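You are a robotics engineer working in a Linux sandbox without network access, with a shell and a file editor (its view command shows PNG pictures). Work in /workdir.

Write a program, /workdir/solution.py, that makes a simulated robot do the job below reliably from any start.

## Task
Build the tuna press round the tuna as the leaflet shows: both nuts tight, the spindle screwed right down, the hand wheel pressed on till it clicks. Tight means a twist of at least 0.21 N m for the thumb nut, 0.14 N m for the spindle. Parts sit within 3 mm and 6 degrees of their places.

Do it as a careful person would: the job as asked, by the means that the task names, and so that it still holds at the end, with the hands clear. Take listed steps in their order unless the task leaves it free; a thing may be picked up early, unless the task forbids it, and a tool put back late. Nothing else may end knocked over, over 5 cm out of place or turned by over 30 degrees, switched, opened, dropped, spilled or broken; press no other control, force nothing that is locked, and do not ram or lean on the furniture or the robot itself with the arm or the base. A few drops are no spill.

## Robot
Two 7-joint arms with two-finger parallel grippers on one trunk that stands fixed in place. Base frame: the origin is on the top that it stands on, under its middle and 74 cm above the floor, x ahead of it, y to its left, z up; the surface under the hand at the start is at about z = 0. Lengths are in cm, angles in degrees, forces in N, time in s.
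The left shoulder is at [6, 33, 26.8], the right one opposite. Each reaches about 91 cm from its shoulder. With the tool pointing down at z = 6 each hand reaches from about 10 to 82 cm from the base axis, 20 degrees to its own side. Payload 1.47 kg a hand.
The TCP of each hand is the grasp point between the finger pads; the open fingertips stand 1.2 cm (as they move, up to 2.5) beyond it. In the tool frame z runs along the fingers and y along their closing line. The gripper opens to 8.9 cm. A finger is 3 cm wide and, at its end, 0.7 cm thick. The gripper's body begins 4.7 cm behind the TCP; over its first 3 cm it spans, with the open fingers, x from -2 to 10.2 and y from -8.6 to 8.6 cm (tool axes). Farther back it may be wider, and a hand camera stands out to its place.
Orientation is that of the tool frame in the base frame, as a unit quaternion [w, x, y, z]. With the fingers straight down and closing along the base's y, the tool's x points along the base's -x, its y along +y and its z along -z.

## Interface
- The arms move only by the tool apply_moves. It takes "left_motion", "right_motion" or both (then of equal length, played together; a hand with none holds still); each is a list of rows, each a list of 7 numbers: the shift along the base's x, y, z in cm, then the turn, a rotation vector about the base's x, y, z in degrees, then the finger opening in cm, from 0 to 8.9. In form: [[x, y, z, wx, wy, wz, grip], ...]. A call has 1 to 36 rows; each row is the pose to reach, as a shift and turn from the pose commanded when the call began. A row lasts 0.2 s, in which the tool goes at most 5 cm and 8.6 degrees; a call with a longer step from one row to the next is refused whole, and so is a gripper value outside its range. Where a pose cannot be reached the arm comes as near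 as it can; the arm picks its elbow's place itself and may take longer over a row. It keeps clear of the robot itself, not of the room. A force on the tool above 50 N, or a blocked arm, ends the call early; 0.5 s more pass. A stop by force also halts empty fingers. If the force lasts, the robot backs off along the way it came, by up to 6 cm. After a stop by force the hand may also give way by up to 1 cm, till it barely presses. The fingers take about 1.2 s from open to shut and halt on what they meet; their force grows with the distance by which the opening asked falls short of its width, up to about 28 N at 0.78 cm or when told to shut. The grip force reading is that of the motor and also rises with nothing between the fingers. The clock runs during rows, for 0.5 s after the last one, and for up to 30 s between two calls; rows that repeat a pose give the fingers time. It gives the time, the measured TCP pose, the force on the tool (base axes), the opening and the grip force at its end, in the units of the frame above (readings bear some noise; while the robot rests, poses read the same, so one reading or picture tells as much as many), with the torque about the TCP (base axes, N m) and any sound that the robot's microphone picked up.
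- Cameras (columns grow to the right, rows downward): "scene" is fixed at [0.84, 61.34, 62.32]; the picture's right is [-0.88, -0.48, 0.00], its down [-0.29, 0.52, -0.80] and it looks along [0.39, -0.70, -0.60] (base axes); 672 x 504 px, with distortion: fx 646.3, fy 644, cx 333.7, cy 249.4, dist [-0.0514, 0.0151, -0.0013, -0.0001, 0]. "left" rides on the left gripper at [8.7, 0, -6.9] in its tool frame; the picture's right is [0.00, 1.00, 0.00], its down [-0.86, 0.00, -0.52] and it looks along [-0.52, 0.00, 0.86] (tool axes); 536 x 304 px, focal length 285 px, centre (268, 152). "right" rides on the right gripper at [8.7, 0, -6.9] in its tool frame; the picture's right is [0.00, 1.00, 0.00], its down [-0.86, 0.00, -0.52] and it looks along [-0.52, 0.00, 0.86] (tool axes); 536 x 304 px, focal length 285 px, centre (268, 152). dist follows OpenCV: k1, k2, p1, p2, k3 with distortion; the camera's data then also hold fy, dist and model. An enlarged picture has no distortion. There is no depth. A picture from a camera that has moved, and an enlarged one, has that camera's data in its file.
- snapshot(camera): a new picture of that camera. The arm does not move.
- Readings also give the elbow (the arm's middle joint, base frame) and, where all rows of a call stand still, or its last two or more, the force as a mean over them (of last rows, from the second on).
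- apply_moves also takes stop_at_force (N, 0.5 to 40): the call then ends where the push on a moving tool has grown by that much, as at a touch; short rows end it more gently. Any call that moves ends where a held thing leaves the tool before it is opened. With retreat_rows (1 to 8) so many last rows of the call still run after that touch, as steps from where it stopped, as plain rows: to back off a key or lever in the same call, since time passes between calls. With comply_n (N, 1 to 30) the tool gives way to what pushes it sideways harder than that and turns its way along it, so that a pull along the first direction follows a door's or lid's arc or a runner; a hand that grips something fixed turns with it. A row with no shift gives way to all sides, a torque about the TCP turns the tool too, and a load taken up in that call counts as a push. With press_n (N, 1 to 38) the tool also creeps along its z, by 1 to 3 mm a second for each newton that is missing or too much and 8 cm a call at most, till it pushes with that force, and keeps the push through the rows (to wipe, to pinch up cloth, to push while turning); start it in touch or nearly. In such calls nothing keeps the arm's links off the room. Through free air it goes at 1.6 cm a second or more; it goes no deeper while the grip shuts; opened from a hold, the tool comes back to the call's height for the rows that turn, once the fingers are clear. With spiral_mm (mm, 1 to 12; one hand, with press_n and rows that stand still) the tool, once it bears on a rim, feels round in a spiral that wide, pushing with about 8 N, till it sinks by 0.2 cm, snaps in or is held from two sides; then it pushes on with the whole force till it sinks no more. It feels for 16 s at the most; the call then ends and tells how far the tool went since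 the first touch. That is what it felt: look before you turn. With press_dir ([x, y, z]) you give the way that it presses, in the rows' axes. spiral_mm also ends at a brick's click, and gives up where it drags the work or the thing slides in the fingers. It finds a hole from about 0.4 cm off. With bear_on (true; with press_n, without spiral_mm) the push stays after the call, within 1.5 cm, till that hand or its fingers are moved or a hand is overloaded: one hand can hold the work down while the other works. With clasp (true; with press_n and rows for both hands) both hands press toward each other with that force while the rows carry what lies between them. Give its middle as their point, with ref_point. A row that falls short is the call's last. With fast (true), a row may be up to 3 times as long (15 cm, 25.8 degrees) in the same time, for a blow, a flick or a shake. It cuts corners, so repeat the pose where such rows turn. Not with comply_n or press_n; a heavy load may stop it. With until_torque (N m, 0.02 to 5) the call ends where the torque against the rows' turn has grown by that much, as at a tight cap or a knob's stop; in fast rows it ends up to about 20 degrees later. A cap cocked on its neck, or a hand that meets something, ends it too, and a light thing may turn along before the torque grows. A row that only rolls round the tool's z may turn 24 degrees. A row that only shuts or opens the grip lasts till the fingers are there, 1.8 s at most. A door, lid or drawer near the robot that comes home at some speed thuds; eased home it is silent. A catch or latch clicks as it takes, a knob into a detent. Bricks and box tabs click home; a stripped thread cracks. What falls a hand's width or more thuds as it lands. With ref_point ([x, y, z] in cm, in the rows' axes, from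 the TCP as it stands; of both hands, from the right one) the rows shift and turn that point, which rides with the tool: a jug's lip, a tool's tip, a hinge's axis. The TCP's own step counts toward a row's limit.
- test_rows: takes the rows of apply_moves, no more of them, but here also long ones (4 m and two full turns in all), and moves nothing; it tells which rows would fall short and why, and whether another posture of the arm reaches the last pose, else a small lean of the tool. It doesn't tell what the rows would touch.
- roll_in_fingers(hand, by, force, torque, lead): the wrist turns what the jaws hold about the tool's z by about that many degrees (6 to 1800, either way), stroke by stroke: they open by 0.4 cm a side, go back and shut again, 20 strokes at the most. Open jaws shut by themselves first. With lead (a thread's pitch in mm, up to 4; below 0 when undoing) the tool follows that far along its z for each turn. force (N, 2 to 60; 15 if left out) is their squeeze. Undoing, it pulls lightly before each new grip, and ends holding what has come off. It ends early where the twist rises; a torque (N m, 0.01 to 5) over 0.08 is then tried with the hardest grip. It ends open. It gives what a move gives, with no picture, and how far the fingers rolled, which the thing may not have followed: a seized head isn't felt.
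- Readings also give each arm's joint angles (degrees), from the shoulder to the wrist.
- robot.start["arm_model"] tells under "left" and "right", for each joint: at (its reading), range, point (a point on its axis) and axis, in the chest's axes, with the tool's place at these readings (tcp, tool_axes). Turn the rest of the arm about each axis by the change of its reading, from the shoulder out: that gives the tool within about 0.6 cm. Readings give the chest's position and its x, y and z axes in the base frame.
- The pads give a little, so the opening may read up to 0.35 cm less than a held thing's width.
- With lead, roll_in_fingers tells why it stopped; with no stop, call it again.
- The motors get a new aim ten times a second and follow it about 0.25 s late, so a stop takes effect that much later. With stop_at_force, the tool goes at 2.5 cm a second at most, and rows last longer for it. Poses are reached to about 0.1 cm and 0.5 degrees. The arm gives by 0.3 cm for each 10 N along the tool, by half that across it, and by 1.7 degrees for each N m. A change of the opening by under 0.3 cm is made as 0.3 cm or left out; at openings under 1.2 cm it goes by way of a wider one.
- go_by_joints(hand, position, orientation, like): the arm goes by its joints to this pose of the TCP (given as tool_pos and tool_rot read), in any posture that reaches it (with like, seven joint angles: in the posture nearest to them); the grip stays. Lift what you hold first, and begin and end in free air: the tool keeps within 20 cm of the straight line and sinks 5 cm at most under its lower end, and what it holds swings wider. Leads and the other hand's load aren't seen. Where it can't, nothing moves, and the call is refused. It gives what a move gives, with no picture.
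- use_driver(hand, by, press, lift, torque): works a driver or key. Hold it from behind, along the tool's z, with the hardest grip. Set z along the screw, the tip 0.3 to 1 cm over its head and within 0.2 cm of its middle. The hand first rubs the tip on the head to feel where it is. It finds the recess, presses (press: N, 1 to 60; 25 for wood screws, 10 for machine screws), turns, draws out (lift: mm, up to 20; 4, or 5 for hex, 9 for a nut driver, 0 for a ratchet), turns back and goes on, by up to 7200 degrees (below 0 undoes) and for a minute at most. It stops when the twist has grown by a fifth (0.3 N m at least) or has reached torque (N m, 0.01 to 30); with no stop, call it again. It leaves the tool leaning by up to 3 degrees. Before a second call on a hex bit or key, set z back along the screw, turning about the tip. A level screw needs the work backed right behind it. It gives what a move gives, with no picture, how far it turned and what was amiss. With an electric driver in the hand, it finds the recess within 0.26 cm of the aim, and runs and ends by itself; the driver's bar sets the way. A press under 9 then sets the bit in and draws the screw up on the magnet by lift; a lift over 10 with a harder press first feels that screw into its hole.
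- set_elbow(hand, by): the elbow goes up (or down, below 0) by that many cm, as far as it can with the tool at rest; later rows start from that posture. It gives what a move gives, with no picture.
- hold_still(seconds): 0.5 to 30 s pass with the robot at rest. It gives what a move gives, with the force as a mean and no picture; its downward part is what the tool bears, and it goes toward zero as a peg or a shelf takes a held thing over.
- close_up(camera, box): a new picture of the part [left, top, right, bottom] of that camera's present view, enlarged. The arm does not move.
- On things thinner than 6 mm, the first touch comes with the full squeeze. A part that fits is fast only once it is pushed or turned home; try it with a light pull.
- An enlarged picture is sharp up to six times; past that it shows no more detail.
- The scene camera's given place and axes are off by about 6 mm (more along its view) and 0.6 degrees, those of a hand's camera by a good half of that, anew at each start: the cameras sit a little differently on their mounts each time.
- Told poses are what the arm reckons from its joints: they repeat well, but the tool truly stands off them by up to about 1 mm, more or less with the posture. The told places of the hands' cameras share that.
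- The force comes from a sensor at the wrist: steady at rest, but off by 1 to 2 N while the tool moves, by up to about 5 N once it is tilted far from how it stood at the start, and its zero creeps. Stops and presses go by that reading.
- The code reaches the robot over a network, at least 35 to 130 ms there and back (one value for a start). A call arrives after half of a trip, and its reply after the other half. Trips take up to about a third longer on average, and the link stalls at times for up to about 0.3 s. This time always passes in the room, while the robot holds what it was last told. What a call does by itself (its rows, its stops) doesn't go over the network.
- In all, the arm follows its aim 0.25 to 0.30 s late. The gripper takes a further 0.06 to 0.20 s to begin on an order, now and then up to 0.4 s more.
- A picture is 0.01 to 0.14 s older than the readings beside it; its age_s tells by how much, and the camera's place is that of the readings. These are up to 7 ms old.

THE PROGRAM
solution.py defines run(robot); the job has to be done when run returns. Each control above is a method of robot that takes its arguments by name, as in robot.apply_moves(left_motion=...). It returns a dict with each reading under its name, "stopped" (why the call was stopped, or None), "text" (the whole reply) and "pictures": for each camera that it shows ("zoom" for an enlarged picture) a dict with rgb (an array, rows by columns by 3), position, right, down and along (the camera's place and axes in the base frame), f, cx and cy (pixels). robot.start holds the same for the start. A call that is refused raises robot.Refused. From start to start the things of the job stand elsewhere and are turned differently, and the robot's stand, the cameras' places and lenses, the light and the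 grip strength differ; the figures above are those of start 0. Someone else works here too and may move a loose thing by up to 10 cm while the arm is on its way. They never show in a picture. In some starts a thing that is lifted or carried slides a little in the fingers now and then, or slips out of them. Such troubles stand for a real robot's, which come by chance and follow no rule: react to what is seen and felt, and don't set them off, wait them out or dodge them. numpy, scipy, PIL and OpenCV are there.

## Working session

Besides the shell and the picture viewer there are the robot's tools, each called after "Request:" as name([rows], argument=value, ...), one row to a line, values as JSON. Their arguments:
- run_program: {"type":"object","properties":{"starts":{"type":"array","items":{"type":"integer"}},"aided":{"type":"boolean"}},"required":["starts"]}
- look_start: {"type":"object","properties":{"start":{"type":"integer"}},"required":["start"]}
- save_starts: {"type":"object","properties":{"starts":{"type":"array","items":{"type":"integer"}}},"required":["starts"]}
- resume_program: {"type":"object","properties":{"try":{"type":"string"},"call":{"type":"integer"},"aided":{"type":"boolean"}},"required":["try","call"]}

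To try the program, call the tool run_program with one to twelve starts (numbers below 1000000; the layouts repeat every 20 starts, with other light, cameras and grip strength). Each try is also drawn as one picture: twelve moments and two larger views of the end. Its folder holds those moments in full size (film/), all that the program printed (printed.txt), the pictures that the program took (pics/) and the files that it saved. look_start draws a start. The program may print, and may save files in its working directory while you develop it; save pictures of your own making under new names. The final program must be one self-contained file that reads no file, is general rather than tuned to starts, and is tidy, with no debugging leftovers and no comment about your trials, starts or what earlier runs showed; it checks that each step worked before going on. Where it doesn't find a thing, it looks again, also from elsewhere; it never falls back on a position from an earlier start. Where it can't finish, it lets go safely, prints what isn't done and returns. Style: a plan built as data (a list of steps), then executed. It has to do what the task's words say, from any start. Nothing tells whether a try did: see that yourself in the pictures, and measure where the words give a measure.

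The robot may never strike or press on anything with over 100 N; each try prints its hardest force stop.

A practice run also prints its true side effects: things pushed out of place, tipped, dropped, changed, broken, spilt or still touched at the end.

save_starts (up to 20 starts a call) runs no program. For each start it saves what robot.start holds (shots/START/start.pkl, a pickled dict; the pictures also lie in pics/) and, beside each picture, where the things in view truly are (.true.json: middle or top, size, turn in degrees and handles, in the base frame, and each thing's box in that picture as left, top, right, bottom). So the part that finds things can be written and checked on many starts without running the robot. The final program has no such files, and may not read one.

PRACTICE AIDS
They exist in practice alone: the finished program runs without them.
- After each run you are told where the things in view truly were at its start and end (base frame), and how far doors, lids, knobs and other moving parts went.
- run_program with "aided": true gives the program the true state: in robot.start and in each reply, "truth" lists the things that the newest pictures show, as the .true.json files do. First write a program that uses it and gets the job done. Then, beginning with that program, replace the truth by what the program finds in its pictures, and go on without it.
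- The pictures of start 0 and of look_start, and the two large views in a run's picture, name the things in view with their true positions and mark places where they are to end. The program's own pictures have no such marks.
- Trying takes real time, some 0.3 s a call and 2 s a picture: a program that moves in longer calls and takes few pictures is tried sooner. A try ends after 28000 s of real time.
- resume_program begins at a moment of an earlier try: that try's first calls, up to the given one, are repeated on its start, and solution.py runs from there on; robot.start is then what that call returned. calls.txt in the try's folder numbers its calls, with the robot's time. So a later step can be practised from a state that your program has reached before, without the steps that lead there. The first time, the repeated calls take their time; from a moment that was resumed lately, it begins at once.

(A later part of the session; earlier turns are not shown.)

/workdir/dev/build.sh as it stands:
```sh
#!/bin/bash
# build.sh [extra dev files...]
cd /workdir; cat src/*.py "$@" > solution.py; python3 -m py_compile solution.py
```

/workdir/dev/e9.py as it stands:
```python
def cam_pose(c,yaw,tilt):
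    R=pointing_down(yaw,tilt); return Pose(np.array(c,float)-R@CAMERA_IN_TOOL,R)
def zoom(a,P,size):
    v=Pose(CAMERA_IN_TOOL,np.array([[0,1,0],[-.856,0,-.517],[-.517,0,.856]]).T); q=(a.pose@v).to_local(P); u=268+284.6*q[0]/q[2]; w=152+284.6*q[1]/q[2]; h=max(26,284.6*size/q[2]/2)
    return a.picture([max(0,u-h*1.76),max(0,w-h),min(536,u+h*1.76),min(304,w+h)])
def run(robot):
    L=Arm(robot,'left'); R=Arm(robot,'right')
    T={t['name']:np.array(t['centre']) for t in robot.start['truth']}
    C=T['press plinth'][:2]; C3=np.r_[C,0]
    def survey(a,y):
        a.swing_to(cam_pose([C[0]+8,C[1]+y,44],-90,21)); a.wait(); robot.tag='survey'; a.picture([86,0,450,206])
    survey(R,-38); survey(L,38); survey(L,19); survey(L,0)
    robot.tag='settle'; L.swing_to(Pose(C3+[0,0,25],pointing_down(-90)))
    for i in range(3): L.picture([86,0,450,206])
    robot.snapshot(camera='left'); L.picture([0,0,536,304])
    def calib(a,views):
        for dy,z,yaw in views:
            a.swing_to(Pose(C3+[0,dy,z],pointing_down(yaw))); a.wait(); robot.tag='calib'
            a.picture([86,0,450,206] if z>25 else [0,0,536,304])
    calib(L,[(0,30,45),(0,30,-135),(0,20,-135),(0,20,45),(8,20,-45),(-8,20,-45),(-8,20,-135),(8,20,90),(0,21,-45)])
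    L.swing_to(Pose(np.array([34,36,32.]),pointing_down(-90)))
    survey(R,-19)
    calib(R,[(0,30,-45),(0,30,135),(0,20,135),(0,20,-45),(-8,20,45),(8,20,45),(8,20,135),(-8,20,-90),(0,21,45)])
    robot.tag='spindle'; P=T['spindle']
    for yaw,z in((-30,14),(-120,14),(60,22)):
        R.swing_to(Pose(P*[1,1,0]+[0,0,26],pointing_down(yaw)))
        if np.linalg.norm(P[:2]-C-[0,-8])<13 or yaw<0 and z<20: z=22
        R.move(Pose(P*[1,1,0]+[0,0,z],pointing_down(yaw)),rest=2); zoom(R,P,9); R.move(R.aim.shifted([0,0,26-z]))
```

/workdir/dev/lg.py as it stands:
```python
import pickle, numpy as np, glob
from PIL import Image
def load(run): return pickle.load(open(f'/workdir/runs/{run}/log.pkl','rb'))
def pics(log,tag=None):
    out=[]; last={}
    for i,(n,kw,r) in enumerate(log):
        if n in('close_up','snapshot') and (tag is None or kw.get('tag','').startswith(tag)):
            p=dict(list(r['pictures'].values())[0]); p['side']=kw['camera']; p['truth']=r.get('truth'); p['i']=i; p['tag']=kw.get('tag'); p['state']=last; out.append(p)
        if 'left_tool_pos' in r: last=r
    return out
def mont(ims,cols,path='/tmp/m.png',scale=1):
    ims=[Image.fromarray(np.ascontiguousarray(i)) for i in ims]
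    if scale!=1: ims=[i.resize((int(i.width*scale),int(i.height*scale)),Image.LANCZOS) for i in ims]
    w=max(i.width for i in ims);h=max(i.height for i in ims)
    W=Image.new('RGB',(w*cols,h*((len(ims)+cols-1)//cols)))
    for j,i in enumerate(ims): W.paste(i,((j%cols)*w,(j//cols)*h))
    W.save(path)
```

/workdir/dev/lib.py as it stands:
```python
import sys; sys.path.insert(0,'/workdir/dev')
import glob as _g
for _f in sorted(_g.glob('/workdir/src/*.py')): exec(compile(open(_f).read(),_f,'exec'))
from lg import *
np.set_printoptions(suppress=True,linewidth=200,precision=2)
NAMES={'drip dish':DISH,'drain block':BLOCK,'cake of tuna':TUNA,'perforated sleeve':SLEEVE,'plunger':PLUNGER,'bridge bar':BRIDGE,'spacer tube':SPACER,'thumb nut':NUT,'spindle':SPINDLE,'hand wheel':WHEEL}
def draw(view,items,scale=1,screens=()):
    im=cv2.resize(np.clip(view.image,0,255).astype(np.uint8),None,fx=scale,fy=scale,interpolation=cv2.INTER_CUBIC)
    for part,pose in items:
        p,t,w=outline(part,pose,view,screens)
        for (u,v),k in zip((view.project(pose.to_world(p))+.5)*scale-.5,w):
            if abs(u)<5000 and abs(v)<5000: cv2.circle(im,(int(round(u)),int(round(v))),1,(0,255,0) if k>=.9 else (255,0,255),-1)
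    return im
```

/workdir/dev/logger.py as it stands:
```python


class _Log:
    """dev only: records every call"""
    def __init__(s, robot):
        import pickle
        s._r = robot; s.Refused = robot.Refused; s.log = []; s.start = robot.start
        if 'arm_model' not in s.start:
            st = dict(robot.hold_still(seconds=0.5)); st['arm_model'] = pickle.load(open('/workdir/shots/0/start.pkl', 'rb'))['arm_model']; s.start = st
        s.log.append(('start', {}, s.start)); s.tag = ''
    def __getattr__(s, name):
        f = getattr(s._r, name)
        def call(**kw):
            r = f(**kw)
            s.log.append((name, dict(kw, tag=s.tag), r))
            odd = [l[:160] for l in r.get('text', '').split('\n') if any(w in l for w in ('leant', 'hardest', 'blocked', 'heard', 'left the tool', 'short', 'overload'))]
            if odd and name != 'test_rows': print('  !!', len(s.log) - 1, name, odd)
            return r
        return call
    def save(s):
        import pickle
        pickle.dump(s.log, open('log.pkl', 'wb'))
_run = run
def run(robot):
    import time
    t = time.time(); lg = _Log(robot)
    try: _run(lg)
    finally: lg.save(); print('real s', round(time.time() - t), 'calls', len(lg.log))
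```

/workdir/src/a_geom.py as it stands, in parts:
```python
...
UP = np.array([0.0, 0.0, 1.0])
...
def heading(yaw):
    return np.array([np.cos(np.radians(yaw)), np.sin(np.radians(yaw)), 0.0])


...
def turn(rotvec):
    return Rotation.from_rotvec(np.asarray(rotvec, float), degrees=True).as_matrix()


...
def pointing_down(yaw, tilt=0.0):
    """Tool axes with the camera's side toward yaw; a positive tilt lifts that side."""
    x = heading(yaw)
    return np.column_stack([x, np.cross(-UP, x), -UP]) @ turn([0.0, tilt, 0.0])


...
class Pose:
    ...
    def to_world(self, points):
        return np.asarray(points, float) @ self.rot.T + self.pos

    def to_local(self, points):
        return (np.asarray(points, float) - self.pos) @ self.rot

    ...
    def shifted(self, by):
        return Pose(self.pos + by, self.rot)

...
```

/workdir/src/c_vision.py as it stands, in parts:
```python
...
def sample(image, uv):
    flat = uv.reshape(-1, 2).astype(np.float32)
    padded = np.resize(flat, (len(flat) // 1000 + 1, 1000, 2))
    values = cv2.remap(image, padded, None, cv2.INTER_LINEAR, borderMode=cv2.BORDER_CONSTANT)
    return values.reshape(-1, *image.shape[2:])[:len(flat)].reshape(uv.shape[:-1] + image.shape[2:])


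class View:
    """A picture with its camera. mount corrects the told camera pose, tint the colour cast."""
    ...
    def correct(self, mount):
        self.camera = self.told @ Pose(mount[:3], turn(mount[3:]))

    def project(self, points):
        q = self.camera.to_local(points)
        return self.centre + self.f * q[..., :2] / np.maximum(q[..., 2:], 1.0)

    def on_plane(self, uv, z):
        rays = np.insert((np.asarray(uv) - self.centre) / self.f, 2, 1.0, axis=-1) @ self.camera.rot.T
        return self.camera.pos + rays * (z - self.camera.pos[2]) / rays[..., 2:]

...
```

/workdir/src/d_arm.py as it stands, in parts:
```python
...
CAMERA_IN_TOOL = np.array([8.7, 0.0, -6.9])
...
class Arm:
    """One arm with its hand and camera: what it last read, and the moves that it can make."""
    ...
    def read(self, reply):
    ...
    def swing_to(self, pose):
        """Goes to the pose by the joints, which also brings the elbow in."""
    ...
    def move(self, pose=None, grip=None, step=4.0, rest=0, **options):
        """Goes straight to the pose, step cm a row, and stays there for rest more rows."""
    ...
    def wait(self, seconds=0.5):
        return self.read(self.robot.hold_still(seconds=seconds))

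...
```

Request:
run_program(starts=[10,11,12,13,14,15,16,17,18,19], aided=true)

```text
start 10: the program ran to its end; ended at 113 s after 88 calls; force stops 0; side effects: none; picture: runs/013_start10/film.png
truly, at the start (base frame, cm): drip dish middle [35.0, 17.0, 2.2], turned -90.0 degrees; drain block middle [34.0, 29.0, 2.3], turned -90.0 degrees; cake of tuna middle [45.5, 11.5, 2.7], turned 92.0 degrees; perforated sleeve middle [49.9, 28.7, 4.4], turned 155.0 degrees; plunger middle [23.4, -20.2, 2.9], turned 154.0 degrees; bridge bar middle [47.5, -28.5, 3.3], turned -90.0 degrees; spacer tube middle [40.0, -28.0, 5.9], turned -90.0 degrees; spacer tube middle [40.0, -34.0, 5.9], turned -90.0 degrees; thumb nut middle [34.8, -26.0, 2.0], turned 140.0 degrees; thumb nut middle [25.7, -31.1, 2.0], turned 90.0 degrees; spindle middle [44.4, -20.4, 2.7], turned 21.0 degrees; hand wheel middle [47.4, 0.0, 2.1], turned 101.0 degrees; press plinth middle [31.0, -3.0, 8.5], turned -90.0 degrees; press parts board middle [36.0, -3.0, 1.4], turned -90.0 degrees; tuna press leaflet middle [63.0, -3.0, 13.3], turned -90.0 degrees
truly, at the end (base frame, cm): drip dish middle [35.0, 17.0, 2.2], turned -90.0 degrees; drain block middle [34.0, 29.0, 2.3], turned -90.0 degrees; cake of tuna middle [45.5, 11.5, 2.7], turned 92.0 degrees; perforated sleeve middle [49.9, 28.7, 4.4], turned 155.0 degrees; plunger middle [23.4, -20.2, 2.9], turned 154.0 degrees; bridge bar middle [47.5, -28.5, 3.3], turned -90.0 degrees; spacer tube middle [40.0, -28.0, 5.9], turned -90.0 degrees; spacer tube middle [40.0, -34.0, 5.9], turned -90.0 degrees; thumb nut middle [34.8, -26.0, 2.0], turned 140.0 degrees; thumb nut middle [25.7, -31.1, 2.0], turned 90.0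 degrees; spindle middle [44.4, -20.4, 2.7], turned 21.0 degrees; hand wheel middle [47.4, 0.0, 2.1], turned 101.0 degrees; tuna press leaflet middle [63.0, -3.0, 13.3], turned -90.0 degrees; press parts board middle [36.0, -3.0, 1.4], turned -90.0 degrees; press plinth middle [31.0, -3.0, 8.5], turned -90.0 degrees
real s 89 calls 89

start 11: the program ran to its end; ended at 113 s after 88 calls; force stops 0; side effects: none; picture: runs/013_start11/film.png
truly, at the start (base frame, cm): drip dish middle [34.8, 23.5, 2.2], turned 86.0 degrees; drain block middle [54.0, 22.9, 1.1], turned -174.0 degrees; cake of tuna middle [48.5, 12.1, 2.7], turned 116.0 degrees; perforated sleeve middle [45.0, 27.0, 4.4], turned -90.0 degrees; plunger middle [25.6, -19.1, 2.9], turned 35.0 degrees; bridge bar middle [47.5, -28.5, 3.3], turned -90.0 degrees; spacer tube middle [40.0, -28.0, 5.9], turned -90.0 degrees; spacer tube middle [40.0, -34.0, 5.9], turned -90.0 degrees; thumb nut middle [29.8, -26.0, 2.0], turned -170.0 degrees; thumb nut middle [24.9, -38.9, 2.0], turned -136.0 degrees; spindle middle [34.6, -19.0, 2.7], turned 90.0 degrees; hand wheel middle [46.2, -9.4, 2.1], turned -125.0 degrees; press plinth middle [31.0, -3.0, 8.5], turned -90.0 degrees; press parts board middle [36.0, -3.0, 1.4], turned -90.0 degrees; tuna press leaflet middle [63.0, -3.0, 13.3], turned -90.0 degrees
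truly, at the end (base frame, cm): drip dish middle [34.8, 23.5, 2.2], turned 86.0 degrees; drain block middle [54.0, 22.9, 1.1], turned -174.0 degrees; cake of tuna middle [48.5, 12.1, 2.7], turned 116.0 degrees; perforated sleeve middle [45.0, 27.0, 4.4], turned -90.0 degrees; plunger middle [25.6, -19.1, 2.9], turned 35.0 degrees; bridge bar middle [47.5, -28.5, 3.3], turned -90.0 degrees; spacer tube middle [40.0, -28.0, 5.9], turned -90.0 degrees; spacer tube middle [40.0, -34.0, 5.9], turned -90.0 degrees; thumb nut middle [29.8, -26.0, 2.0], turned -170.0 degrees; thumb nut middle [24.9, -38.9, 2.0], turned -136.0 degrees; spindle middle [34.6, -19.0, 2.7], turned 90.0 degrees; hand wheel middle [46.2, -9.4, 2.1], turned -125.0 degrees; press plinth middle [31.0, -3.0, 8.5], turned -90.0 degrees; press parts board middle [36.0, -3.0, 1.4], turned -90.0 degrees; tuna press leaflet middle [63.0, -3.0, 13.3], turned -90.0 degrees
real s 88 calls 89

start 12: the program ran to its end; ended at 118 s after 88 calls; force stops 0; side effects: none; picture: runs/013_start12/film.png
truly, at the start (base frame, cm): drip dish middle [30.0, 22.0, 2.2], turned -90.0 degrees; drain block middle [49.8, 30.7, 1.1], turned -55.0 degrees; cake of tuna middle [41.8, 23.9, 2.7], turned 11.0 degrees; perforated sleeve middle [39.6, 36.2, 4.4], turned 170.0 degrees; plunger middle [18.4, -33.1, 2.9], turned 170.0 degrees; bridge bar middle [42.5, -23.5, 3.3], turned -90.0 degrees; spacer tube middle [35.0, -23.0, 5.9], turned -90.0 degrees; spacer tube middle [35.0, -29.0, 5.9], turned -90.0 degrees; thumb nut middle [26.4, -28.9, 2.0], turned 125.0 degrees; thumb nut middle [29.7, -34.0, 2.0], turned 178.0 degrees; spindle middle [33.4, -18.6, 2.7], turned -171.0 degrees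; hand wheel middle [37.4, 0.9, 2.1], turned -173.0 degrees; tuna press leaflet middle [58.0, 2.0, 13.3], turned -90.0 degrees; press parts board middle [31.0, 2.0, 1.4], turned -90.0 degrees; press plinth middle [26.0, 2.0, 8.5], turned -90.0 degrees
truly, at the end (base frame, cm): drip dish middle [30.0, 22.0, 2.2], turned -90.0 degrees; drain block middle [49.8, 30.7, 1.1], turned -55.0 degrees; cake of tuna middle [41.8, 23.9, 2.7], turned 11.0 degrees; perforated sleeve middle [39.6, 36.2, 4.4], turned 170.0 degrees; plunger middle [18.4, -33.1, 2.9], turned 170.0 degrees; bridge bar middle [42.5, -23.5, 3.3], turned -90.0 degrees; spacer tube middle [35.0, -23.0, 5.9], turned -90.0 degrees; spacer tube middle [35.0, -29.0, 5.9], turned -90.0 degrees; thumb nut middle [26.4, -28.9, 2.0], turned 125.0 degrees; thumb nut middle [29.7, -34.0, 2.0], turned 178.0 degrees; spindle middle [33.4, -18.6, 2.7], turned -171.0 degrees; hand wheel middle [37.4, 0.9, 2.1], turned -173.0 degrees; press plinth middle [26.0, 2.0, 8.5], turned -90.0 degrees; press parts board middle [31.0, 2.0, 1.4], turned -90.0 degrees; tuna press leaflet middle [58.0, 2.0, 13.3], turned -90.0 degrees
real s 95 calls 89

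start 13: the program ran to its end; ended at 118 s after 88 calls; force stops 0; side effects: none; picture: runs/013_start13/film.png
truly, at the start (base frame, cm): drip dish middle [30.0, 22.0, 2.2], turned -90.0 degrees; drain block middle [30.4, 33.0, 2.3], turned -148.0 degrees; cake of tuna middle [42.9, 16.4, 2.7], turned 88.0 degrees; perforated sleeve middle [49.4, 29.1, 3.2], turned 140.0 degrees; plunger middle [20.1, -15.4, 2.9], turned -83.0 degrees; bridge bar middle [42.5, -23.5, 3.3], turned -90.0 degrees; spacer tube middle [35.0, -23.0, 5.9], turned -90.0 degrees; spacer tube middle [35.0, -29.0, 5.9], turned -90.0 degrees; thumb nut middle [24.0, -23.8, 2.0], turned -55.0 degrees; thumb nut middle [25.4, -29.0, 2.0], turned -172.0 degrees; spindle middle [30.8, -13.0, 2.7], turned -48.0 degrees; hand wheel middle [41.9, 8.2, 2.1], turned -83.0 degrees; press plinth middle [26.0, 2.0, 8.5], turned -90.0 degrees; tuna press leaflet middle [58.0, 2.0, 13.3], turned -90.0 degrees; press parts board middle [31.0, 2.0, 1.4], turned -90.0 degrees
truly, at the end (base frame, cm): drip dish middle [30.0, 22.0, 2.2], turned -90.0 degrees; drain block middle [30.4, 33.0, 2.3], turned -148.0 degrees; cake of tuna middle [42.9, 16.4, 2.7], turned 88.0 degrees; perforated sleeve middle [49.4, 29.1, 3.2], turned 140.0 degrees; plunger middle [20.1, -15.4, 2.9], turned -83.0 degrees; bridge bar middle [42.5, -23.5, 3.3], turned -90.0 degrees; spacer tube middle [35.0, -23.0, 5.9], turned -90.0 degrees; spacer tube middle [35.0, -29.0, 5.9], turned -90.0 degrees; thumb nut middle [24.0, -23.8, 2.0], turned -55.0 degrees; thumb nut middle [25.4, -29.0, 2.0], turned -172.0 degrees; spindle middle [30.8, -13.0, 2.7], turned -48.0 degrees; hand wheel middle [41.9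, 8.2, 2.1], turned -83.0 degrees; press plinth middle [26.0, 2.0, 8.5], turned -90.0 degrees; press parts board middle [31.0, 2.0, 1.4], turned -90.0 degrees; tuna press leaflet middle [58.0, 2.0, 13.3], turned -90.0 degrees
real s 93 calls 89

start 14: the program ran to its end; ended at 119 s after 88 calls; force stops 0; side effects: none; picture: runs/013_start14/film.png
truly, at the start (base frame, cm): drip dish middle [30.0, 22.0, 2.2], turned -90.0 degrees; drain block middle [29.0, 34.0, 2.3], turned -90.0 degrees; cake of tuna middle [42.8, 24.1, 2.7], turned -50.0 degrees; perforated sleeve middle [45.9, 34.2, 4.4], turned 21.0 degrees; plunger middle [19.4, -24.8, 2.9], turned 176.0 degrees; bridge bar middle [42.5, -23.5, 3.3], turned -90.0 degrees; spacer tube middle [35.0, -23.0, 5.9], turned -90.0 degrees; spacer tube middle [35.0, -29.0, 5.9], turned -90.0 degrees; thumb nut middle [29.3, -26.1, 2.0], turned -10.0 degrees; thumb nut middle [28.9, -40.9, 0.8], turned 75.0 degrees; spindle middle [33.0, -18.5, 2.7], turned 92.0 degrees; hand wheel middle [41.3, -4.0, 2.1], turned -131.0 degrees; tuna press leaflet middle [58.2, -0.5, 13.3], turned -90.0 degrees; press parts board middle [31.0, 2.0, 1.4], turned -90.0 degrees; press plinth middle [26.0, 2.0, 8.5], turned -90.0 degrees
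truly, at the end (base frame, cm): drip dish middle [30.0, 22.0, 2.2], turned -90.0 degrees; drain block middle [29.0, 34.0, 2.3], turned -90.0 degrees; cake of tuna middle [42.8, 24.1, 2.7], turned -50.0 degrees; perforated sleeve middle [45.9, 34.2, 4.4], turned 21.0 degrees; plunger middle [19.4, -24.8, 2.9], turned 176.0 degrees; bridge bar middle [42.5, -23.5, 3.3], turned -90.0 degrees; spacer tube middle [35.0, -23.0, 5.9], turned -90.0 degrees; spacer tube middle [35.0, -29.0, 5.9], turned -90.0 degrees; thumb nut middle [29.3, -26.1, 2.0], turned -10.0 degrees; thumb nut middle [28.9, -40.9, 0.8], turned 75.0 degrees; spindle middle [33.0, -18.5, 2.7], turned 92.0 degrees; hand wheel middle [41.3, -4.0, 2.1], turned -131.0 degrees; press plinth middle [26.0, 2.0, 8.5], turned -90.0 degrees; press parts board middle [31.0, 2.0, 1.4], turned -90.0 degrees; tuna press leaflet middle [58.2, -0.5, 13.3], turned -90.0 degrees
real s 94 calls 89

start 15: the program ran to its end; ended at 123 s after 88 calls; force stops 0; side effects: none; picture: runs/013_start15/film.png
truly, at the start (base frame, cm): drip dish middle [30.0, 22.0, 2.2], turned -90.0 degrees; drain block middle [33.5, 36.7, 2.3], turned 115.0 degrees; cake of tuna middle [41.2, 17.2, 2.7], turned -143.0 degrees; perforated sleeve middle [44.8, 35.4, 4.4], turned -3.0 degrees; plunger middle [18.2, -30.0, 2.9], turned 24.0 degrees; bridge bar middle [42.5, -23.5, 3.3], turned -90.0 degrees; spacer tube middle [35.0, -23.0, 5.9], turned -90.0 degrees; spacer tube middle [35.0, -29.0, 5.9], turned -90.0 degrees; thumb nut middle [27.0, -24.0, 2.0], turned -90.0 degrees; thumb nut middle [29.4, -31.0, 2.0], turned 169.0 degrees; spindle middle [32.1, -17.3, 2.7], turned -46.0 degrees; hand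 wheel middle [39.5, 7.3, 2.1], turned -2.0 degrees; tuna press leaflet middle [57.9, 3.7, 13.3], turned -89.0 degrees; press plinth middle [26.0, 2.0, 8.5], turned -90.0 degrees; press parts board middle [31.0, 2.0, 1.4], turned -90.0 degrees
truly, at the end (base frame, cm): drip dish middle [30.0, 22.0, 2.2], turned -90.0 degrees; drain block middle [33.5, 36.7, 2.3], turned 115.0 degrees; cake of tuna middle [41.2, 17.2, 2.7], turned -143.0 degrees; perforated sleeve middle [44.8, 35.4, 4.4], turned -3.0 degrees; plunger middle [18.2, -30.0, 2.9], turned 24.0 degrees; bridge bar middle [42.5, -23.5, 3.3], turned -90.0 degrees; spacer tube middle [35.0, -23.0, 5.9], turned -90.0 degrees; spacer tube middle [35.0, -29.0, 5.9], turned -90.0 degrees; thumb nut middle [27.0, -24.0, 2.0], turned -90.0 degrees; thumb nut middle [29.4, -31.0, 2.0], turned 169.0 degrees; spindle middle [32.1, -17.3, 2.7], turned -46.0 degrees; hand wheel middle [39.5, 7.3, 2.1], turned -2.0 degrees; press plinth middle [26.0, 2.0, 8.5], turned -90.0 degrees; press parts board middle [31.0, 2.0, 1.4], turned -90.0 degrees; tuna press leaflet middle [57.9, 3.7, 13.3], turned -89.0 degrees
real s 96 calls 89

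start 16: the program ran to its end; ended at 117 s after 88 calls; force stops 0; side effects: none; picture: runs/013_start16/film.png
truly, at the start (base frame, cm): drip dish middle [35.0, 17.0, 2.2], turned -90.0 degrees; drain block middle [36.5, 31.8, 2.3], turned 34.0 degrees; cake of tuna middle [48.2, 14.9, 2.7], turned -157.0 degrees; perforated sleeve middle [45.7, 29.3, 4.4], turned 22.0 degrees; plunger middle [33.7, -23.7, 2.9], turned 52.0 degrees; bridge bar middle [47.5, -28.5, 3.3], turned -90.0 degrees; spacer tube middle [40.0, -28.0, 5.9], turned -90.0 degrees; spacer tube middle [40.0, -34.0, 5.9], turned -90.0 degrees; thumb nut middle [26.3, -26.8, 2.0], turned -81.0 degrees; thumb nut middle [30.1, -39.8, 2.0], turned 88.0 degrees; spindle middle [42.5, -14.9, 2.7], turned 93.0 degrees; hand wheel middle [46.8, -6.0, 2.1], turned -76.0 degrees; press plinth middle [31.0, -3.0, 8.5], turned -90.0 degrees; press parts board middle [36.0, -3.0, 1.4], turned -90.0 degrees; tuna press leaflet middle [63.0, -3.0, 13.3], turned -90.0 degrees
truly, at the end (base frame, cm): drip dish middle [35.0, 17.0, 2.2], turned -90.0 degrees; drain block middle [36.5, 31.8, 2.3], turned 34.0 degrees; cake of tuna middle [48.2, 14.9, 2.7], turned -157.0 degrees; perforated sleeve middle [45.7, 29.3, 4.4], turned 22.0 degrees; plunger middle [33.7, -23.7, 2.9], turned 52.0 degrees; bridge bar middle [47.5, -28.5, 3.3], turned -90.0 degrees; spacer tube middle [40.0, -28.0, 5.9], turned -90.0 degrees; spacer tube middle [40.0, -34.0, 5.9], turned -90.0 degrees; thumb nut middle [26.3, -26.8, 2.0], turned -81.0 degrees; thumb nut middle [30.1, -39.8, 2.0], turned 88.0 degrees; spindle middle [42.5, -14.9, 2.7], turned 93.0 degrees; hand wheel middle [46.8,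 -6.0, 2.1], turned -76.0 degrees; press plinth middle [31.0, -3.0, 8.5], turned -90.0 degrees; press parts board middle [36.0, -3.0, 1.4], turned -90.0 degrees; tuna press leaflet middle [63.0, -3.0, 13.3], turned -90.0 degrees
real s 91 calls 89

start 17: the program ran to its end; ended at 111 s after 88 calls; force stops 0; side effects: none; picture: runs/013_start17/film.png
truly, at the start (base frame, cm): drip dish middle [35.0, 7.0, 2.2], turned -90.0 degrees; drain block middle [54.7, 15.5, 1.1], turned -135.0 degrees; cake of tuna middle [48.3, 2.8, 2.7], turned 44.0 degrees; perforated sleeve middle [37.5, 20.4, 4.4], turned -102.0 degrees; plunger middle [24.5, -46.9, 2.9], turned 9.0 degrees; bridge bar middle [47.5, -38.5, 3.3], turned -90.0 degrees; spacer tube middle [40.0, -38.0, 5.9], turned -90.0 degrees; spacer tube middle [40.0, -44.0, 5.9], turned -90.0 degrees; thumb nut middle [34.8, -40.0, 2.0], turned 100.0 degrees; thumb nut middle [36.2, -52.0, 2.0], turned 2.0 degrees; spindle middle [40.5, -26.8, 2.7], turned -176.0 degrees; hand wheel middle [46.3, -6.6, 2.1], turned -175.0 degrees; tuna press leaflet middle [63.0, -13.0, 13.3], turned -90.0 degrees; press plinth middle [31.0, -13.0, 8.5], turned -90.0 degrees; press parts board middle [36.0, -13.0, 1.4], turned -90.0 degrees
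truly, at the end (base frame, cm): drip dish middle [35.0, 7.0, 2.2], turned -90.0 degrees; drain block middle [54.7, 15.5, 1.1], turned -135.0 degrees; cake of tuna middle [48.3, 2.8, 2.7], turned 44.0 degrees; perforated sleeve middle [37.5, 20.4, 4.4], turned -102.0 degrees; plunger middle [24.5, -46.9, 2.9], turned 9.0 degrees; bridge bar middle [47.5, -38.5, 3.3], turned -90.0 degrees; spacer tube middle [40.0, -38.0, 5.9], turned -90.0 degrees; spacer tube middle [40.0, -44.0, 5.9], turned -90.0 degrees; thumb nut middle [34.8, -40.0, 2.0], turned 100.0 degrees; thumb nut middle [36.2, -52.0, 2.0], turned 2.0 degrees; spindle middle [40.5, -26.8, 2.7], turned -176.0 degrees; hand wheel middle [46.3, -6.6, 2.1], turned -175.0 degrees; press plinth middle [31.0, -13.0, 8.5], turned -90.0 degrees; press parts board middle [36.0, -13.0, 1.4], turned -90.0 degrees; tuna press leaflet middle [63.0, -13.0, 13.3], turned -90.0 degrees
real s 88 calls 89

start 18: the program ran to its end; ended at 111 s after 88 calls; force stops 0; side effects: none; picture: runs/013_start18/film.png
truly, at the start (base frame, cm): drip dish middle [35.1, 13.6, 2.2], turned -93.0 degrees; drain block middle [34.0, 24.0, 2.3], turned -90.0 degrees; cake of tuna middle [48.4, 12.1, 2.7], turned -89.0 degrees; perforated sleeve middle [48.3, 19.9, 4.4], turned 8.0 degrees; plunger middle [23.2, -28.2, 2.9], turned 44.0 degrees; bridge bar middle [47.5, -33.5, 3.3], turned -90.0 degrees; spacer tube middle [40.0, -33.0, 5.9], turned -90.0 degrees; spacer tube middle [40.0, -39.0, 5.9], turned -90.0 degrees; thumb nut middle [36.1, -33.5, 2.0], turned -98.0 degrees; thumb nut middle [29.8, -44.9, 2.0], turned 99.0 degrees; spindle middle [41.1, -18.8, 2.7], turned -153.0 degrees;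 hand wheel middle [45.3, -5.2, 2.1], turned 71.0 degrees; press plinth middle [31.0, -8.0, 8.5], turned -90.0 degrees; press parts board middle [36.0, -8.0, 1.4], turned -90.0 degrees; tuna press leaflet middle [62.7, -8.9, 13.3], turned -91.0 degrees
truly, at the end (base frame, cm): drip dish middle [35.1, 13.6, 2.2], turned -93.0 degrees; drain block middle [34.0, 24.0, 2.3], turned -90.0 degrees; cake of tuna middle [48.4, 12.1, 2.7], turned -89.0 degrees; perforated sleeve middle [48.3, 19.9, 4.4], turned 8.0 degrees; plunger middle [23.2, -28.2, 2.9], turned 44.0 degrees; bridge bar middle [47.5, -33.5, 3.3], turned -90.0 degrees; spacer tube middle [40.0, -33.0, 5.9], turned -90.0 degrees; spacer tube middle [40.0, -39.0, 5.9], turned -90.0 degrees; thumb nut middle [36.1, -33.5, 2.0], turned -98.0 degrees; thumb nut middle [29.8, -44.9, 2.0], turned 99.0 degrees; spindle middle [41.1, -18.8, 2.7], turned -153.0 degrees; hand wheel middle [45.3, -5.2, 2.1], turned 71.0 degrees; press plinth middle [31.0, -8.0, 8.5], turned -90.0 degrees; press parts board middle [36.0, -8.0, 1.4], turned -90.0 degrees; tuna press leaflet middle [62.7, -8.9, 13.3], turned -91.0 degrees
real s 88 calls 89

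start 19: the program ran to its end; ended at 115 s after 88 calls; force stops 0; side effects: none; picture: runs/013_start19/film.png
truly, at the start (base frame, cm): drip dish middle [30.0, 17.0, 2.2], turned -90.0 degrees; drain block middle [29.0, 29.0, 2.3], turned -90.0 degrees; cake of tuna middle [41.7, 11.4, 2.7], turned 104.0 degrees; perforated sleeve middle [39.8, 29.4, 4.4], turned 31.0 degrees; plunger middle [17.6, -24.1, 2.9], turned 151.0 degrees; bridge bar middle [42.5, -28.5, 3.3], turned -90.0 degrees; spacer tube middle [35.0, -28.0, 5.9], turned -90.0 degrees; spacer tube middle [35.0, -34.0, 5.9], turned -90.0 degrees; thumb nut middle [23.7, -32.9, 2.0], turned -12.0 degrees; thumb nut middle [25.7, -40.7, 2.0], turned -149.0 degrees; spindle middle [34.2, -23.7, 2.7], turned 86.0 degrees; hand wheel middle [40.3, 1.7, 2.1], turned 149.0 degrees; tuna press leaflet middle [57.3, 0.3, 13.3], turned -90.0 degrees; press plinth middle [26.0, -3.0, 8.5], turned -90.0 degrees; press parts board middle [31.0, -3.0, 1.4], turned -90.0 degrees
truly, at the end (base frame, cm): drip dish middle [30.0, 17.0, 2.2], turned -90.0 degrees; drain block middle [29.0, 29.0, 2.3], turned -90.0 degrees; cake of tuna middle [41.7, 11.4, 2.7], turned 104.0 degrees; perforated sleeve middle [39.8, 29.4, 4.4], turned 31.0 degrees; plunger middle [17.6, -24.1, 2.9], turned 151.0 degrees; bridge bar middle [42.5, -28.5, 3.3], turned -90.0 degrees; spacer tube middle [35.0, -28.0, 5.9], turned -90.0 degrees; spacer tube middle [35.0, -34.0, 5.9], turned -90.0 degrees; thumb nut middle [23.7, -32.9, 2.0], turned -12.0 degrees; thumb nut middle [25.7, -40.7, 2.0], turned -149.0 degrees; spindle middle [34.2, -23.7, 2.7], turned 86.0 degrees; hand wheel middle [40.3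, 1.7, 2.1], turned 149.0 degrees; press plinth middle [26.0, -3.0, 8.5], turned -90.0 degrees; press parts board middle [31.0, -3.0, 1.4], turned -90.0 degrees; tuna press leaflet middle [57.3, 0.3, 13.3], turned -90.0 degrees
real s 91 calls 89
```

```bash
cd /workdir
python3 - <<'E'
s=open('dev/e9.py').read()
s=s[:s.index('def run')]+'''
def run(robot):
    L=Arm(robot,'left'); R=Arm(robot,'right')
    T={t['name']:np.array(t['centre']) for t in robot.start['truth']}
    R.swing_to(Pose(np.array([38,-18,30.]),pointing_down(-90)))
    L.swing_to(cam_pose([38,22,38],90,-45)); robot.tag='gripper'
    for yaw,g in((-90,8.9),(-90,4),(-90,0),(0,4)):
        R.swing_to(Pose(np.array([38,-18,30.]),pointing_down(yaw))); R.move(grip=g); R.wait(); zoom(L,[38,-18,37],26)
    R.move(grip=8.9); robot.tag='side'
    def side(a,P,yaw,size,d=30,el=24):
        c=P+d*(heading(yaw)*np.cos(np.radians(el))+UP*np.sin(np.radians(el)))
        try:
            a.swing_to(cam_pose(c+[0,0,15],yaw,31-90+el+20)); a.move(cam_pose(c,yaw,31-90+el+15),rest=2,stop_at_force=10); zoom(a,P,size); a.move(a.aim.shifted(15*UP))
        except Exception as e: print(P,e)
    side(L,T['drain block'],60,5); side(L,T['cake of tuna'],130,6); side(L,T['perforated sleeve'],80,9);  side(L,T['drip dish'],75,8)
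    L.swing_to(Pose(np.array([34,36,32.]),pointing_down(-90)))
    side(R,np.array([29.3,-26.1,2.]),-60,4,d=24); side(R,np.array([28.9,-40.9,.8]),-10,4,d=24); side(R,T['plunger'],-45,5,d=26); side(R,T['hand wheel'],-75,5,d=30,el=30)
    robot.tag='flip'; R.swing_to(Pose(np.array([28.9,-40.9,22]),pointing_down(-30))); R.move(R.aim.shifted(-12*UP),rest=2); zoom(R,[28.9,-40.9,.8],5); R.move(R.aim.shifted(12*UP))
'''
open('dev/e10.py','w').write(s)
E
dev/build.sh dev/e10.py dev/logger.py
```

```text
(no output)
```

Request:
run_program(starts=[14], aided=true)

```text
start 14: the program ran to its end; ended at 118 s after 56 calls; force stops 0; side effects: none; picture: runs/014_start14/film.png
truly, at the start (base frame, cm): drip dish middle [30.0, 22.0, 2.2], turned -90.0 degrees; drain block middle [29.0, 34.0, 2.3], turned -90.0 degrees; cake of tuna middle [42.8, 24.1, 2.7], turned -50.0 degrees; perforated sleeve middle [45.9, 34.2, 4.4], turned 21.0 degrees; plunger middle [19.4, -24.8, 2.9], turned 176.0 degrees; bridge bar middle [42.5, -23.5, 3.3], turned -90.0 degrees; spacer tube middle [35.0, -23.0, 5.9], turned -90.0 degrees; spacer tube middle [35.0, -29.0, 5.9], turned -90.0 degrees; thumb nut middle [29.3, -26.1, 2.0], turned -10.0 degrees; thumb nut middle [28.9, -40.9, 0.8], turned 75.0 degrees; spindle middle [33.0, -18.5, 2.7], turned 92.0 degrees; hand wheel middle [41.3, -4.0, 2.1], turned -131.0 degrees; tuna press leaflet middle [58.2, -0.5, 13.3], turned -90.0 degrees; press parts board middle [31.0, 2.0, 1.4], turned -90.0 degrees; press plinth middle [26.0, 2.0, 8.5], turned -90.0 degrees
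truly, at the end (base frame, cm): drip dish middle [30.0, 22.0, 2.2], turned -90.0 degrees; drain block middle [29.0, 34.0, 2.3], turned -90.0 degrees; cake of tuna middle [42.8, 24.1, 2.7], turned -50.0 degrees; perforated sleeve middle [45.9, 34.2, 4.4], turned 21.0 degrees; plunger middle [19.4, -24.8, 2.9], turned 176.0 degrees; bridge bar middle [42.5, -23.5, 3.3], turned -90.0 degrees; spacer tube middle [35.0, -23.0, 5.9], turned -90.0 degrees; spacer tube middle [35.0, -29.0, 5.9], turned -90.0 degrees; thumb nut middle [29.3, -26.1, 2.0], turned -10.0 degrees; thumb nut middle [28.9, -40.9, 0.8], turned 75.0 degrees; spindle middle [33.0, -18.5, 2.7], turned 92.0 degrees; hand wheel middle [41.3, -4.0, 2.1], turned -131.0 degrees
real s 89 calls 57
```

```bash
cd /workdir/dev && python3 - <<'E'
from lib import *
l=load('014_start14')
ims=[]
for p in pics(l,'gripper'):
    v=View(p); st=p['state']; w,x,y,z=st['right_tool_rot']; P=Pose(np.array(st['right_tool_pos']),Rotation.from_quat([x,y,z,w]).as_matrix())
    side=abs(P.yaw)<10
    a,b=np.meshgrid(np.arange(-14,14,.06),np.arange(-20,4,.06))
    pts=np.stack([a,0*a,b] if side else [0*a,a,b],-1)
    im=sample(np.clip(v.image*1.6,0,255),v.project(P.to_world(pts))).astype(np.uint8)
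    for i in range(-14,14,2):
        for j in range(-20,4,2): cv2.circle(im,(int((i+14)/.06),int((j+20)/.06)),1 if i and j else 2,(255,0,0),-1)
    ims.append(im)
ims+=[cv2.resize(p['rgb'][:,90:446],(467,400)) for p in pics(l,'side')+pics(l,'flip')]
mont(ims,4,scale=.85)
E
```

```text
(no output)
```

View /tmp/m.png

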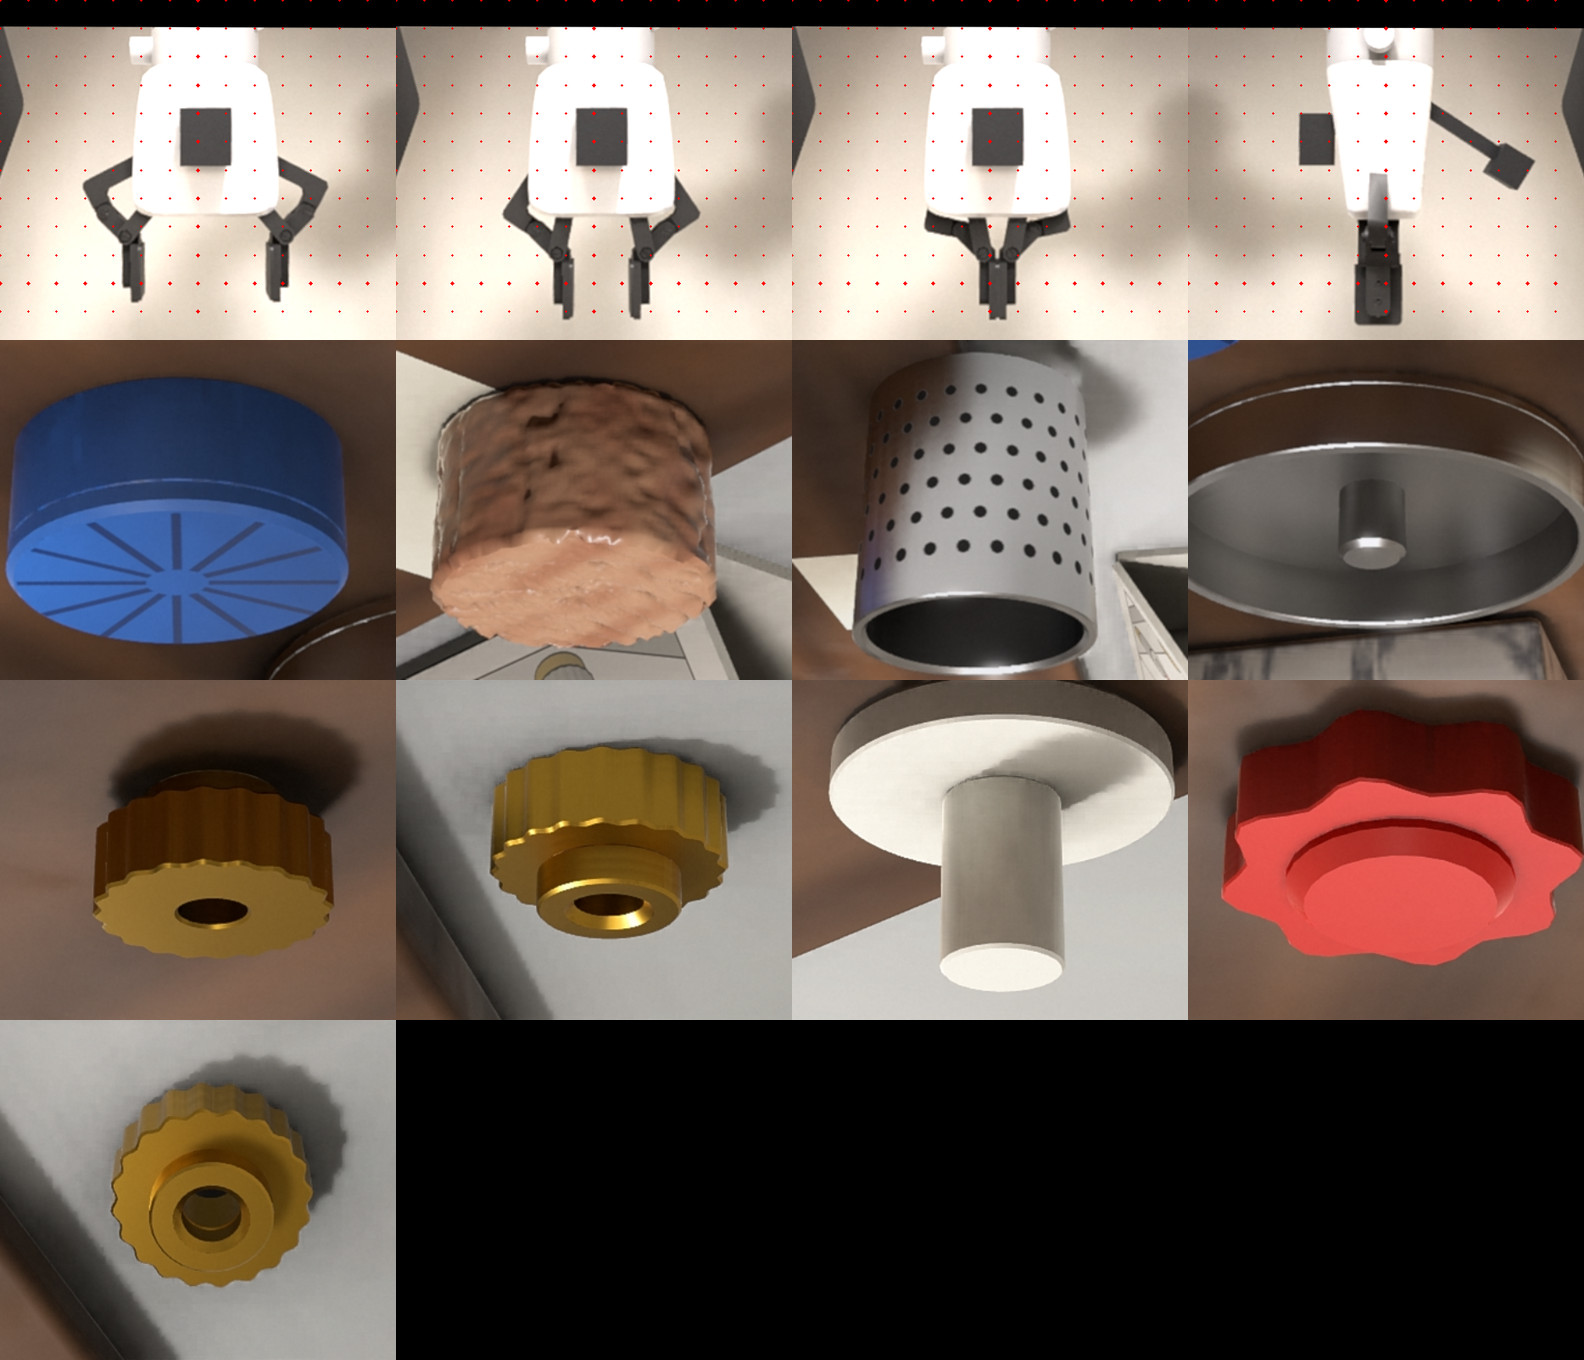

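```bash
cd /workdir
cd dev && cat > t3.py <<'E'
from lib import *
def shift(a,b):
    va,vb=View(a),View(b); C=va.on_plane([268,130],4.2)
    g=np.stack(np.meshgrid(np.arange(-5,5,.05),np.arange(-5,5,.05)),-1); P=np.insert(g,2,0,-1)+C
    A,B=[sample(v.smooth[...,1],v.project(P)) for v in(va,vb)]
    M=np.eye(2,3,dtype=np.float32); cv2.findTransformECC(A,B,M,cv2.MOTION_TRANSLATION,(3,100,1e-6),None,1); return M[:,2]*.5
for s in range(10,20):
    ps=pics(load(f'013_start{s}'),'settle')
    print(s,'mm',[shift(p,ps[2]).round(2).tolist() for p in (ps[0],ps[1],ps[3],ps[4])],[p.get('age_s') for p in ps[:2]])
E
python3 t3.py
```

```text
10 mm [[-0.009999999776482582, -0.05000000074505806], [0.03999999910593033, 0.05000000074505806], [-0.009999999776482582, -0.17000000178813934], [-0.05000000074505806, -0.17000000178813934]] [0.039, 0.055]
11 mm [[-0.03999999910593033, 0.07999999821186066], [-0.05999999865889549, -0.05999999865889549], [0.0, -0.1599999964237213], [0.05999999865889549, -0.20999999344348907]] [0.034, 0.024]
12 mm [[-0.07999999821186066, 0.07999999821186066], [-0.019999999552965164, 0.05999999865889549], [-0.009999999776482582, 0.09000000357627869], [0.03999999910593033, 0.019999999552965164]] [0.044, 0.021]
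13 mm [[0.03999999910593033, -0.03999999910593033], [-0.05000000074505806, -0.15000000596046448], [0.019999999552965164, 0.09000000357627869], [-0.05999999865889549, -0.18000000715255737]] [0.127, 0.107]
14 mm [[0.07999999821186066, -0.05000000074505806], [0.10000000149011612, 0.05000000074505806], [0.07999999821186066, -0.09000000357627869], [0.029999999329447746, -0.10000000149011612]] [0.077, 0.09]
15 mm [[0.019999999552965164, 0.11999999731779099], [0.009999999776482582, 0.05000000074505806], [0.029999999329447746, -0.09000000357627869], [0.029999999329447746, -0.05000000074505806]] [0.049, 0.03]
16 mm [[0.029999999329447746, -0.009999999776482582], [-0.10000000149011612, -0.05000000074505806], [-0.10000000149011612, -0.0], [0.33000001311302185, -0.10000000149011612]] [0.041, 0.044]
17 mm [[0.07999999821186066, 0.009999999776482582], [-0.05000000074505806, -0.10000000149011612], [0.10000000149011612, -0.10999999940395355], [0.029999999329447746, -0.15000000596046448]] [0.033, 0.023]
18 mm [[0.27000001072883606, -0.1899999976158142], [0.17000000178813934, -0.07999999821186066], [-0.03999999910593033, -0.11999999731779099], [0.019999999552965164, -0.25999999046325684]] [0.107, 0.124]
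19 mm [[0.11999999731779099, 0.20000000298023224], [-0.029999999329447746, -0.009999999776482582], [-0.009999999776482582, -0.10999999940395355], [-0.05999999865889549, -0.05000000074505806]] [0.041, 0.021]
```

```bash
cd /workdir/dev && cat > t4.py <<'E'
from lib import *
def texcal(ps,C):
    vs=[View(p) for p in ps]; s=.06
    gx,gy=np.meshgrid(np.arange(-6.2,6.2,s),np.arange(-10,10,s)); P=np.dstack([gx+C[0],gy+C[1],0*gx+4.2])
    spots=[(i,j) for i in range(30,gx.shape[0]-30,22) for j in range(30,gx.shape[1]-30,22) if abs(np.hypot(gx[i,j],gy[i,j])-5.6)>1.5 and np.hypot(gx[i,j],abs(gy[i,j])-8)>2]
    m=np.zeros(6)
    for it in range(3):
        R=[];U=[]
        for v in vs:
            v.correct(m); uv=v.project(P); g=sample(np.log(v.image[...,1]+20),uv); R.append(cv2.GaussianBlur(g,(0,0),1.3)-cv2.GaussianBlur(g,(0,0),6)); U.append(uv)
        obs=[]; h=14; r=14 if it==0 else 4
        for i,j in spots:
            for k in range(1,len(vs)):
                c=cv2.matchTemplate(R[k][i-h-r:i+h+r+1,j-h-r:j+h+r+1],R[0][i-h:i+h+1,j-h:j+h+1],cv2.TM_CCOEFF_NORMED)
                a,b=np.unravel_index(c.argmax(),c.shape)
                if c.max()<.85 or not(0<a<2*r and 0<b<2*r): continue
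                n=c[a-1:a+2,b-1:b+2]; g=np.array([n[1,2]-n[1,0],n[2,1]-n[0,1]])/2
                H=np.array([[n[1,2]+n[1,0]-2*n[1,1],(n[2,2]+n[0,0]-n[0,2]-n[2,0])/4],[0,n[2,1]+n[0,1]-2*n[1,1]]]); H[1,0]=H[0,1]
                d=np.array([b-r,a-r])-np.clip(np.linalg.solve(H,g),-1,1)
                obs.append((k,U[0][i,j],vs[k].project(P[i,j]+np.r_[d*s,0])))
        K=np.array([o[0] for o in obs]); A=np.array([o[1] for o in obs]); B=np.array([o[2] for o in obs])
        def res(m):
            for v in vs: v.correct(m)
            return np.concatenate([(vs[0].on_plane(A[K==k],4.2)-vs[k].on_plane(B[K==k],4.2))[:,:2].ravel() for k in range(1,len(vs))])
        r=least_squares(res,m,loss='soft_l1',f_scale=.02); m=r.x
    return m,np.median(abs(r.fun)),len(obs)
def axis_err(m,m0):
    cam=Pose(CAMERA_IN_TOOL,np.array([[0,1,0],[-.856,0,-.517],[-.517,0,.856]]).T); out=[]
    for d in(2,8,15):
        a=cam@Pose(m0[:3],turn(m0[3:])); b=cam@Pose(m[:3],turn(m[3:])); ray=b.rot@a.to_local([0,0,d]); out+=list((b.pos+ray*(d-b.pos[2])/ray[2])[:2]*10)
    return np.array(out)
if __name__=='__main__':
  M={}
  for s in range(20):
    l=load(f'012_start{s}' if s<10 else f'013_start{s}'); C=[t['centre'] for t in l[0][2]['truth'] if 'plinth' in t['name']][0][:2]
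    for side in('left','right'):
        ps=[p for p in pics(l,'calib') if p['side']==side]
        m,e,n=texcal(ps,C); M[s,side]=m
        if s>=10:
            m2=texcal([ps[i] for i in (0,1,2,4,6)],C)[0]
            print(s,side[0],m,round(e*10,2),n,axis_err(m2,m))
  pickle.dump(M,open('mounts.pkl','wb'))
E
time python3 t4.py
```

```text
10 l [ 0.2  -0.31  0.44  0.02  0.04 -0.04] 0.1 263 [-0.4   0.12 -0.29  0.09 -0.15  0.06]
10 r [-0.22  0.12  0.29 -0.07 -0.02  0.29] 0.11 247 [0.29 0.74 0.26 0.53 0.17 0.29]
11 l [ 0.19  0.44  0.32  0.13 -0.49  0.05] 0.13 253 [1.03 0.19 0.68 0.14 0.34 0.09]
11 r [ 0.41  0.19  0.11 -0.11 -0.12 -0.12] 0.1 238 [ 0.53 -0.67  0.26 -0.49  0.1  -0.28]
12 l [-0.03  0.05 -0.33  0.07 -0.3  -0.1 ] 0.08 250 [ 0.26 -0.    0.13  0.    0.06  0.01]
12 r [ 0.24 -0.02  0.18  0.25  0.2   0.26] 0.13 230 [ 1.47 -0.28  0.96 -0.22  0.5  -0.15]
13 l [ 0.01  0.11  0.67  0.26 -0.16 -0.05] 0.1 259 [ 0.1  -0.35  0.15 -0.25  0.11 -0.14]
13 r [ 0.26 -0.27  0.27  0.01 -0.45  0.09] 0.1 247 [ 0.5  -0.71  0.32 -0.5   0.14 -0.26]
14 l [ 0.38  0.01 -0.3   0.39  0.1   0.23] 0.08 250 [ 20.05 -45.01  20.23 -44.87  20.78 -44.28]
14 r [-0.14 -0.19 -0.04 -0.02  0.03  0.11] 0.07 244 [-0.28  0.24 -0.1   0.18 -0.01  0.11]
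15 l [ 0.17 -0.1  -0.01  0.09 -0.28 -0.36] 0.11 245 [1.01 0.1  0.68 0.08 0.35 0.05]
15 r [-0.02  0.07  0.82  0.12 -0.    0.16] 0.07 247 [-0.22 -0.07 -0.13 -0.05 -0.07 -0.03]
16 l [ 0.38  0.2  -0.48  0.25 -0.09 -0.16] 0.07 252 [ 0.05 -0.18  0.06 -0.13  0.04 -0.08]
16 r [ 0.36 -0.08 -0.39 -0.2  -0.25  0.34] 0.09 240 [-0.7  -0.05 -0.5  -0.03 -0.28 -0.01]
17 l [-0.12  0.21 -0.87  0.14 -0.07  0.19] 0.08 266 [ 0.53 -0.1   0.37 -0.07  0.2  -0.03]
17 r [ 0.34 -0.2  -0.37 -0.37 -0.39  0.09] 0.1 241 [-0.54 -0.03 -0.35 -0.02 -0.2  -0.01]
18 l [-0.01 -0.11  0.11  0.02  0.23 -0.04] 0.07 258 [-0.23 -0.15 -0.12 -0.11 -0.06 -0.06]
18 r [-0.13  0.22  0.57  0.66 -0.08  0.55] 0.09 241 [-0.26  0.08 -0.21  0.06 -0.11  0.03]
19 l [ 0.31 -0.39 -0.39 -0.21 -0.16  0.25] 0.08 257 [0.78 0.33 0.45 0.24 0.22 0.14]
19 r [ 0.01 -0.06 -0.66 -0.1  -0.01 -0.11] 0.08 216 [-0.11  0.26 -0.1   0.18 -0.06  0.1 ]
real	0m18.098s
user	0m17.992s
sys	0m0.251s
```

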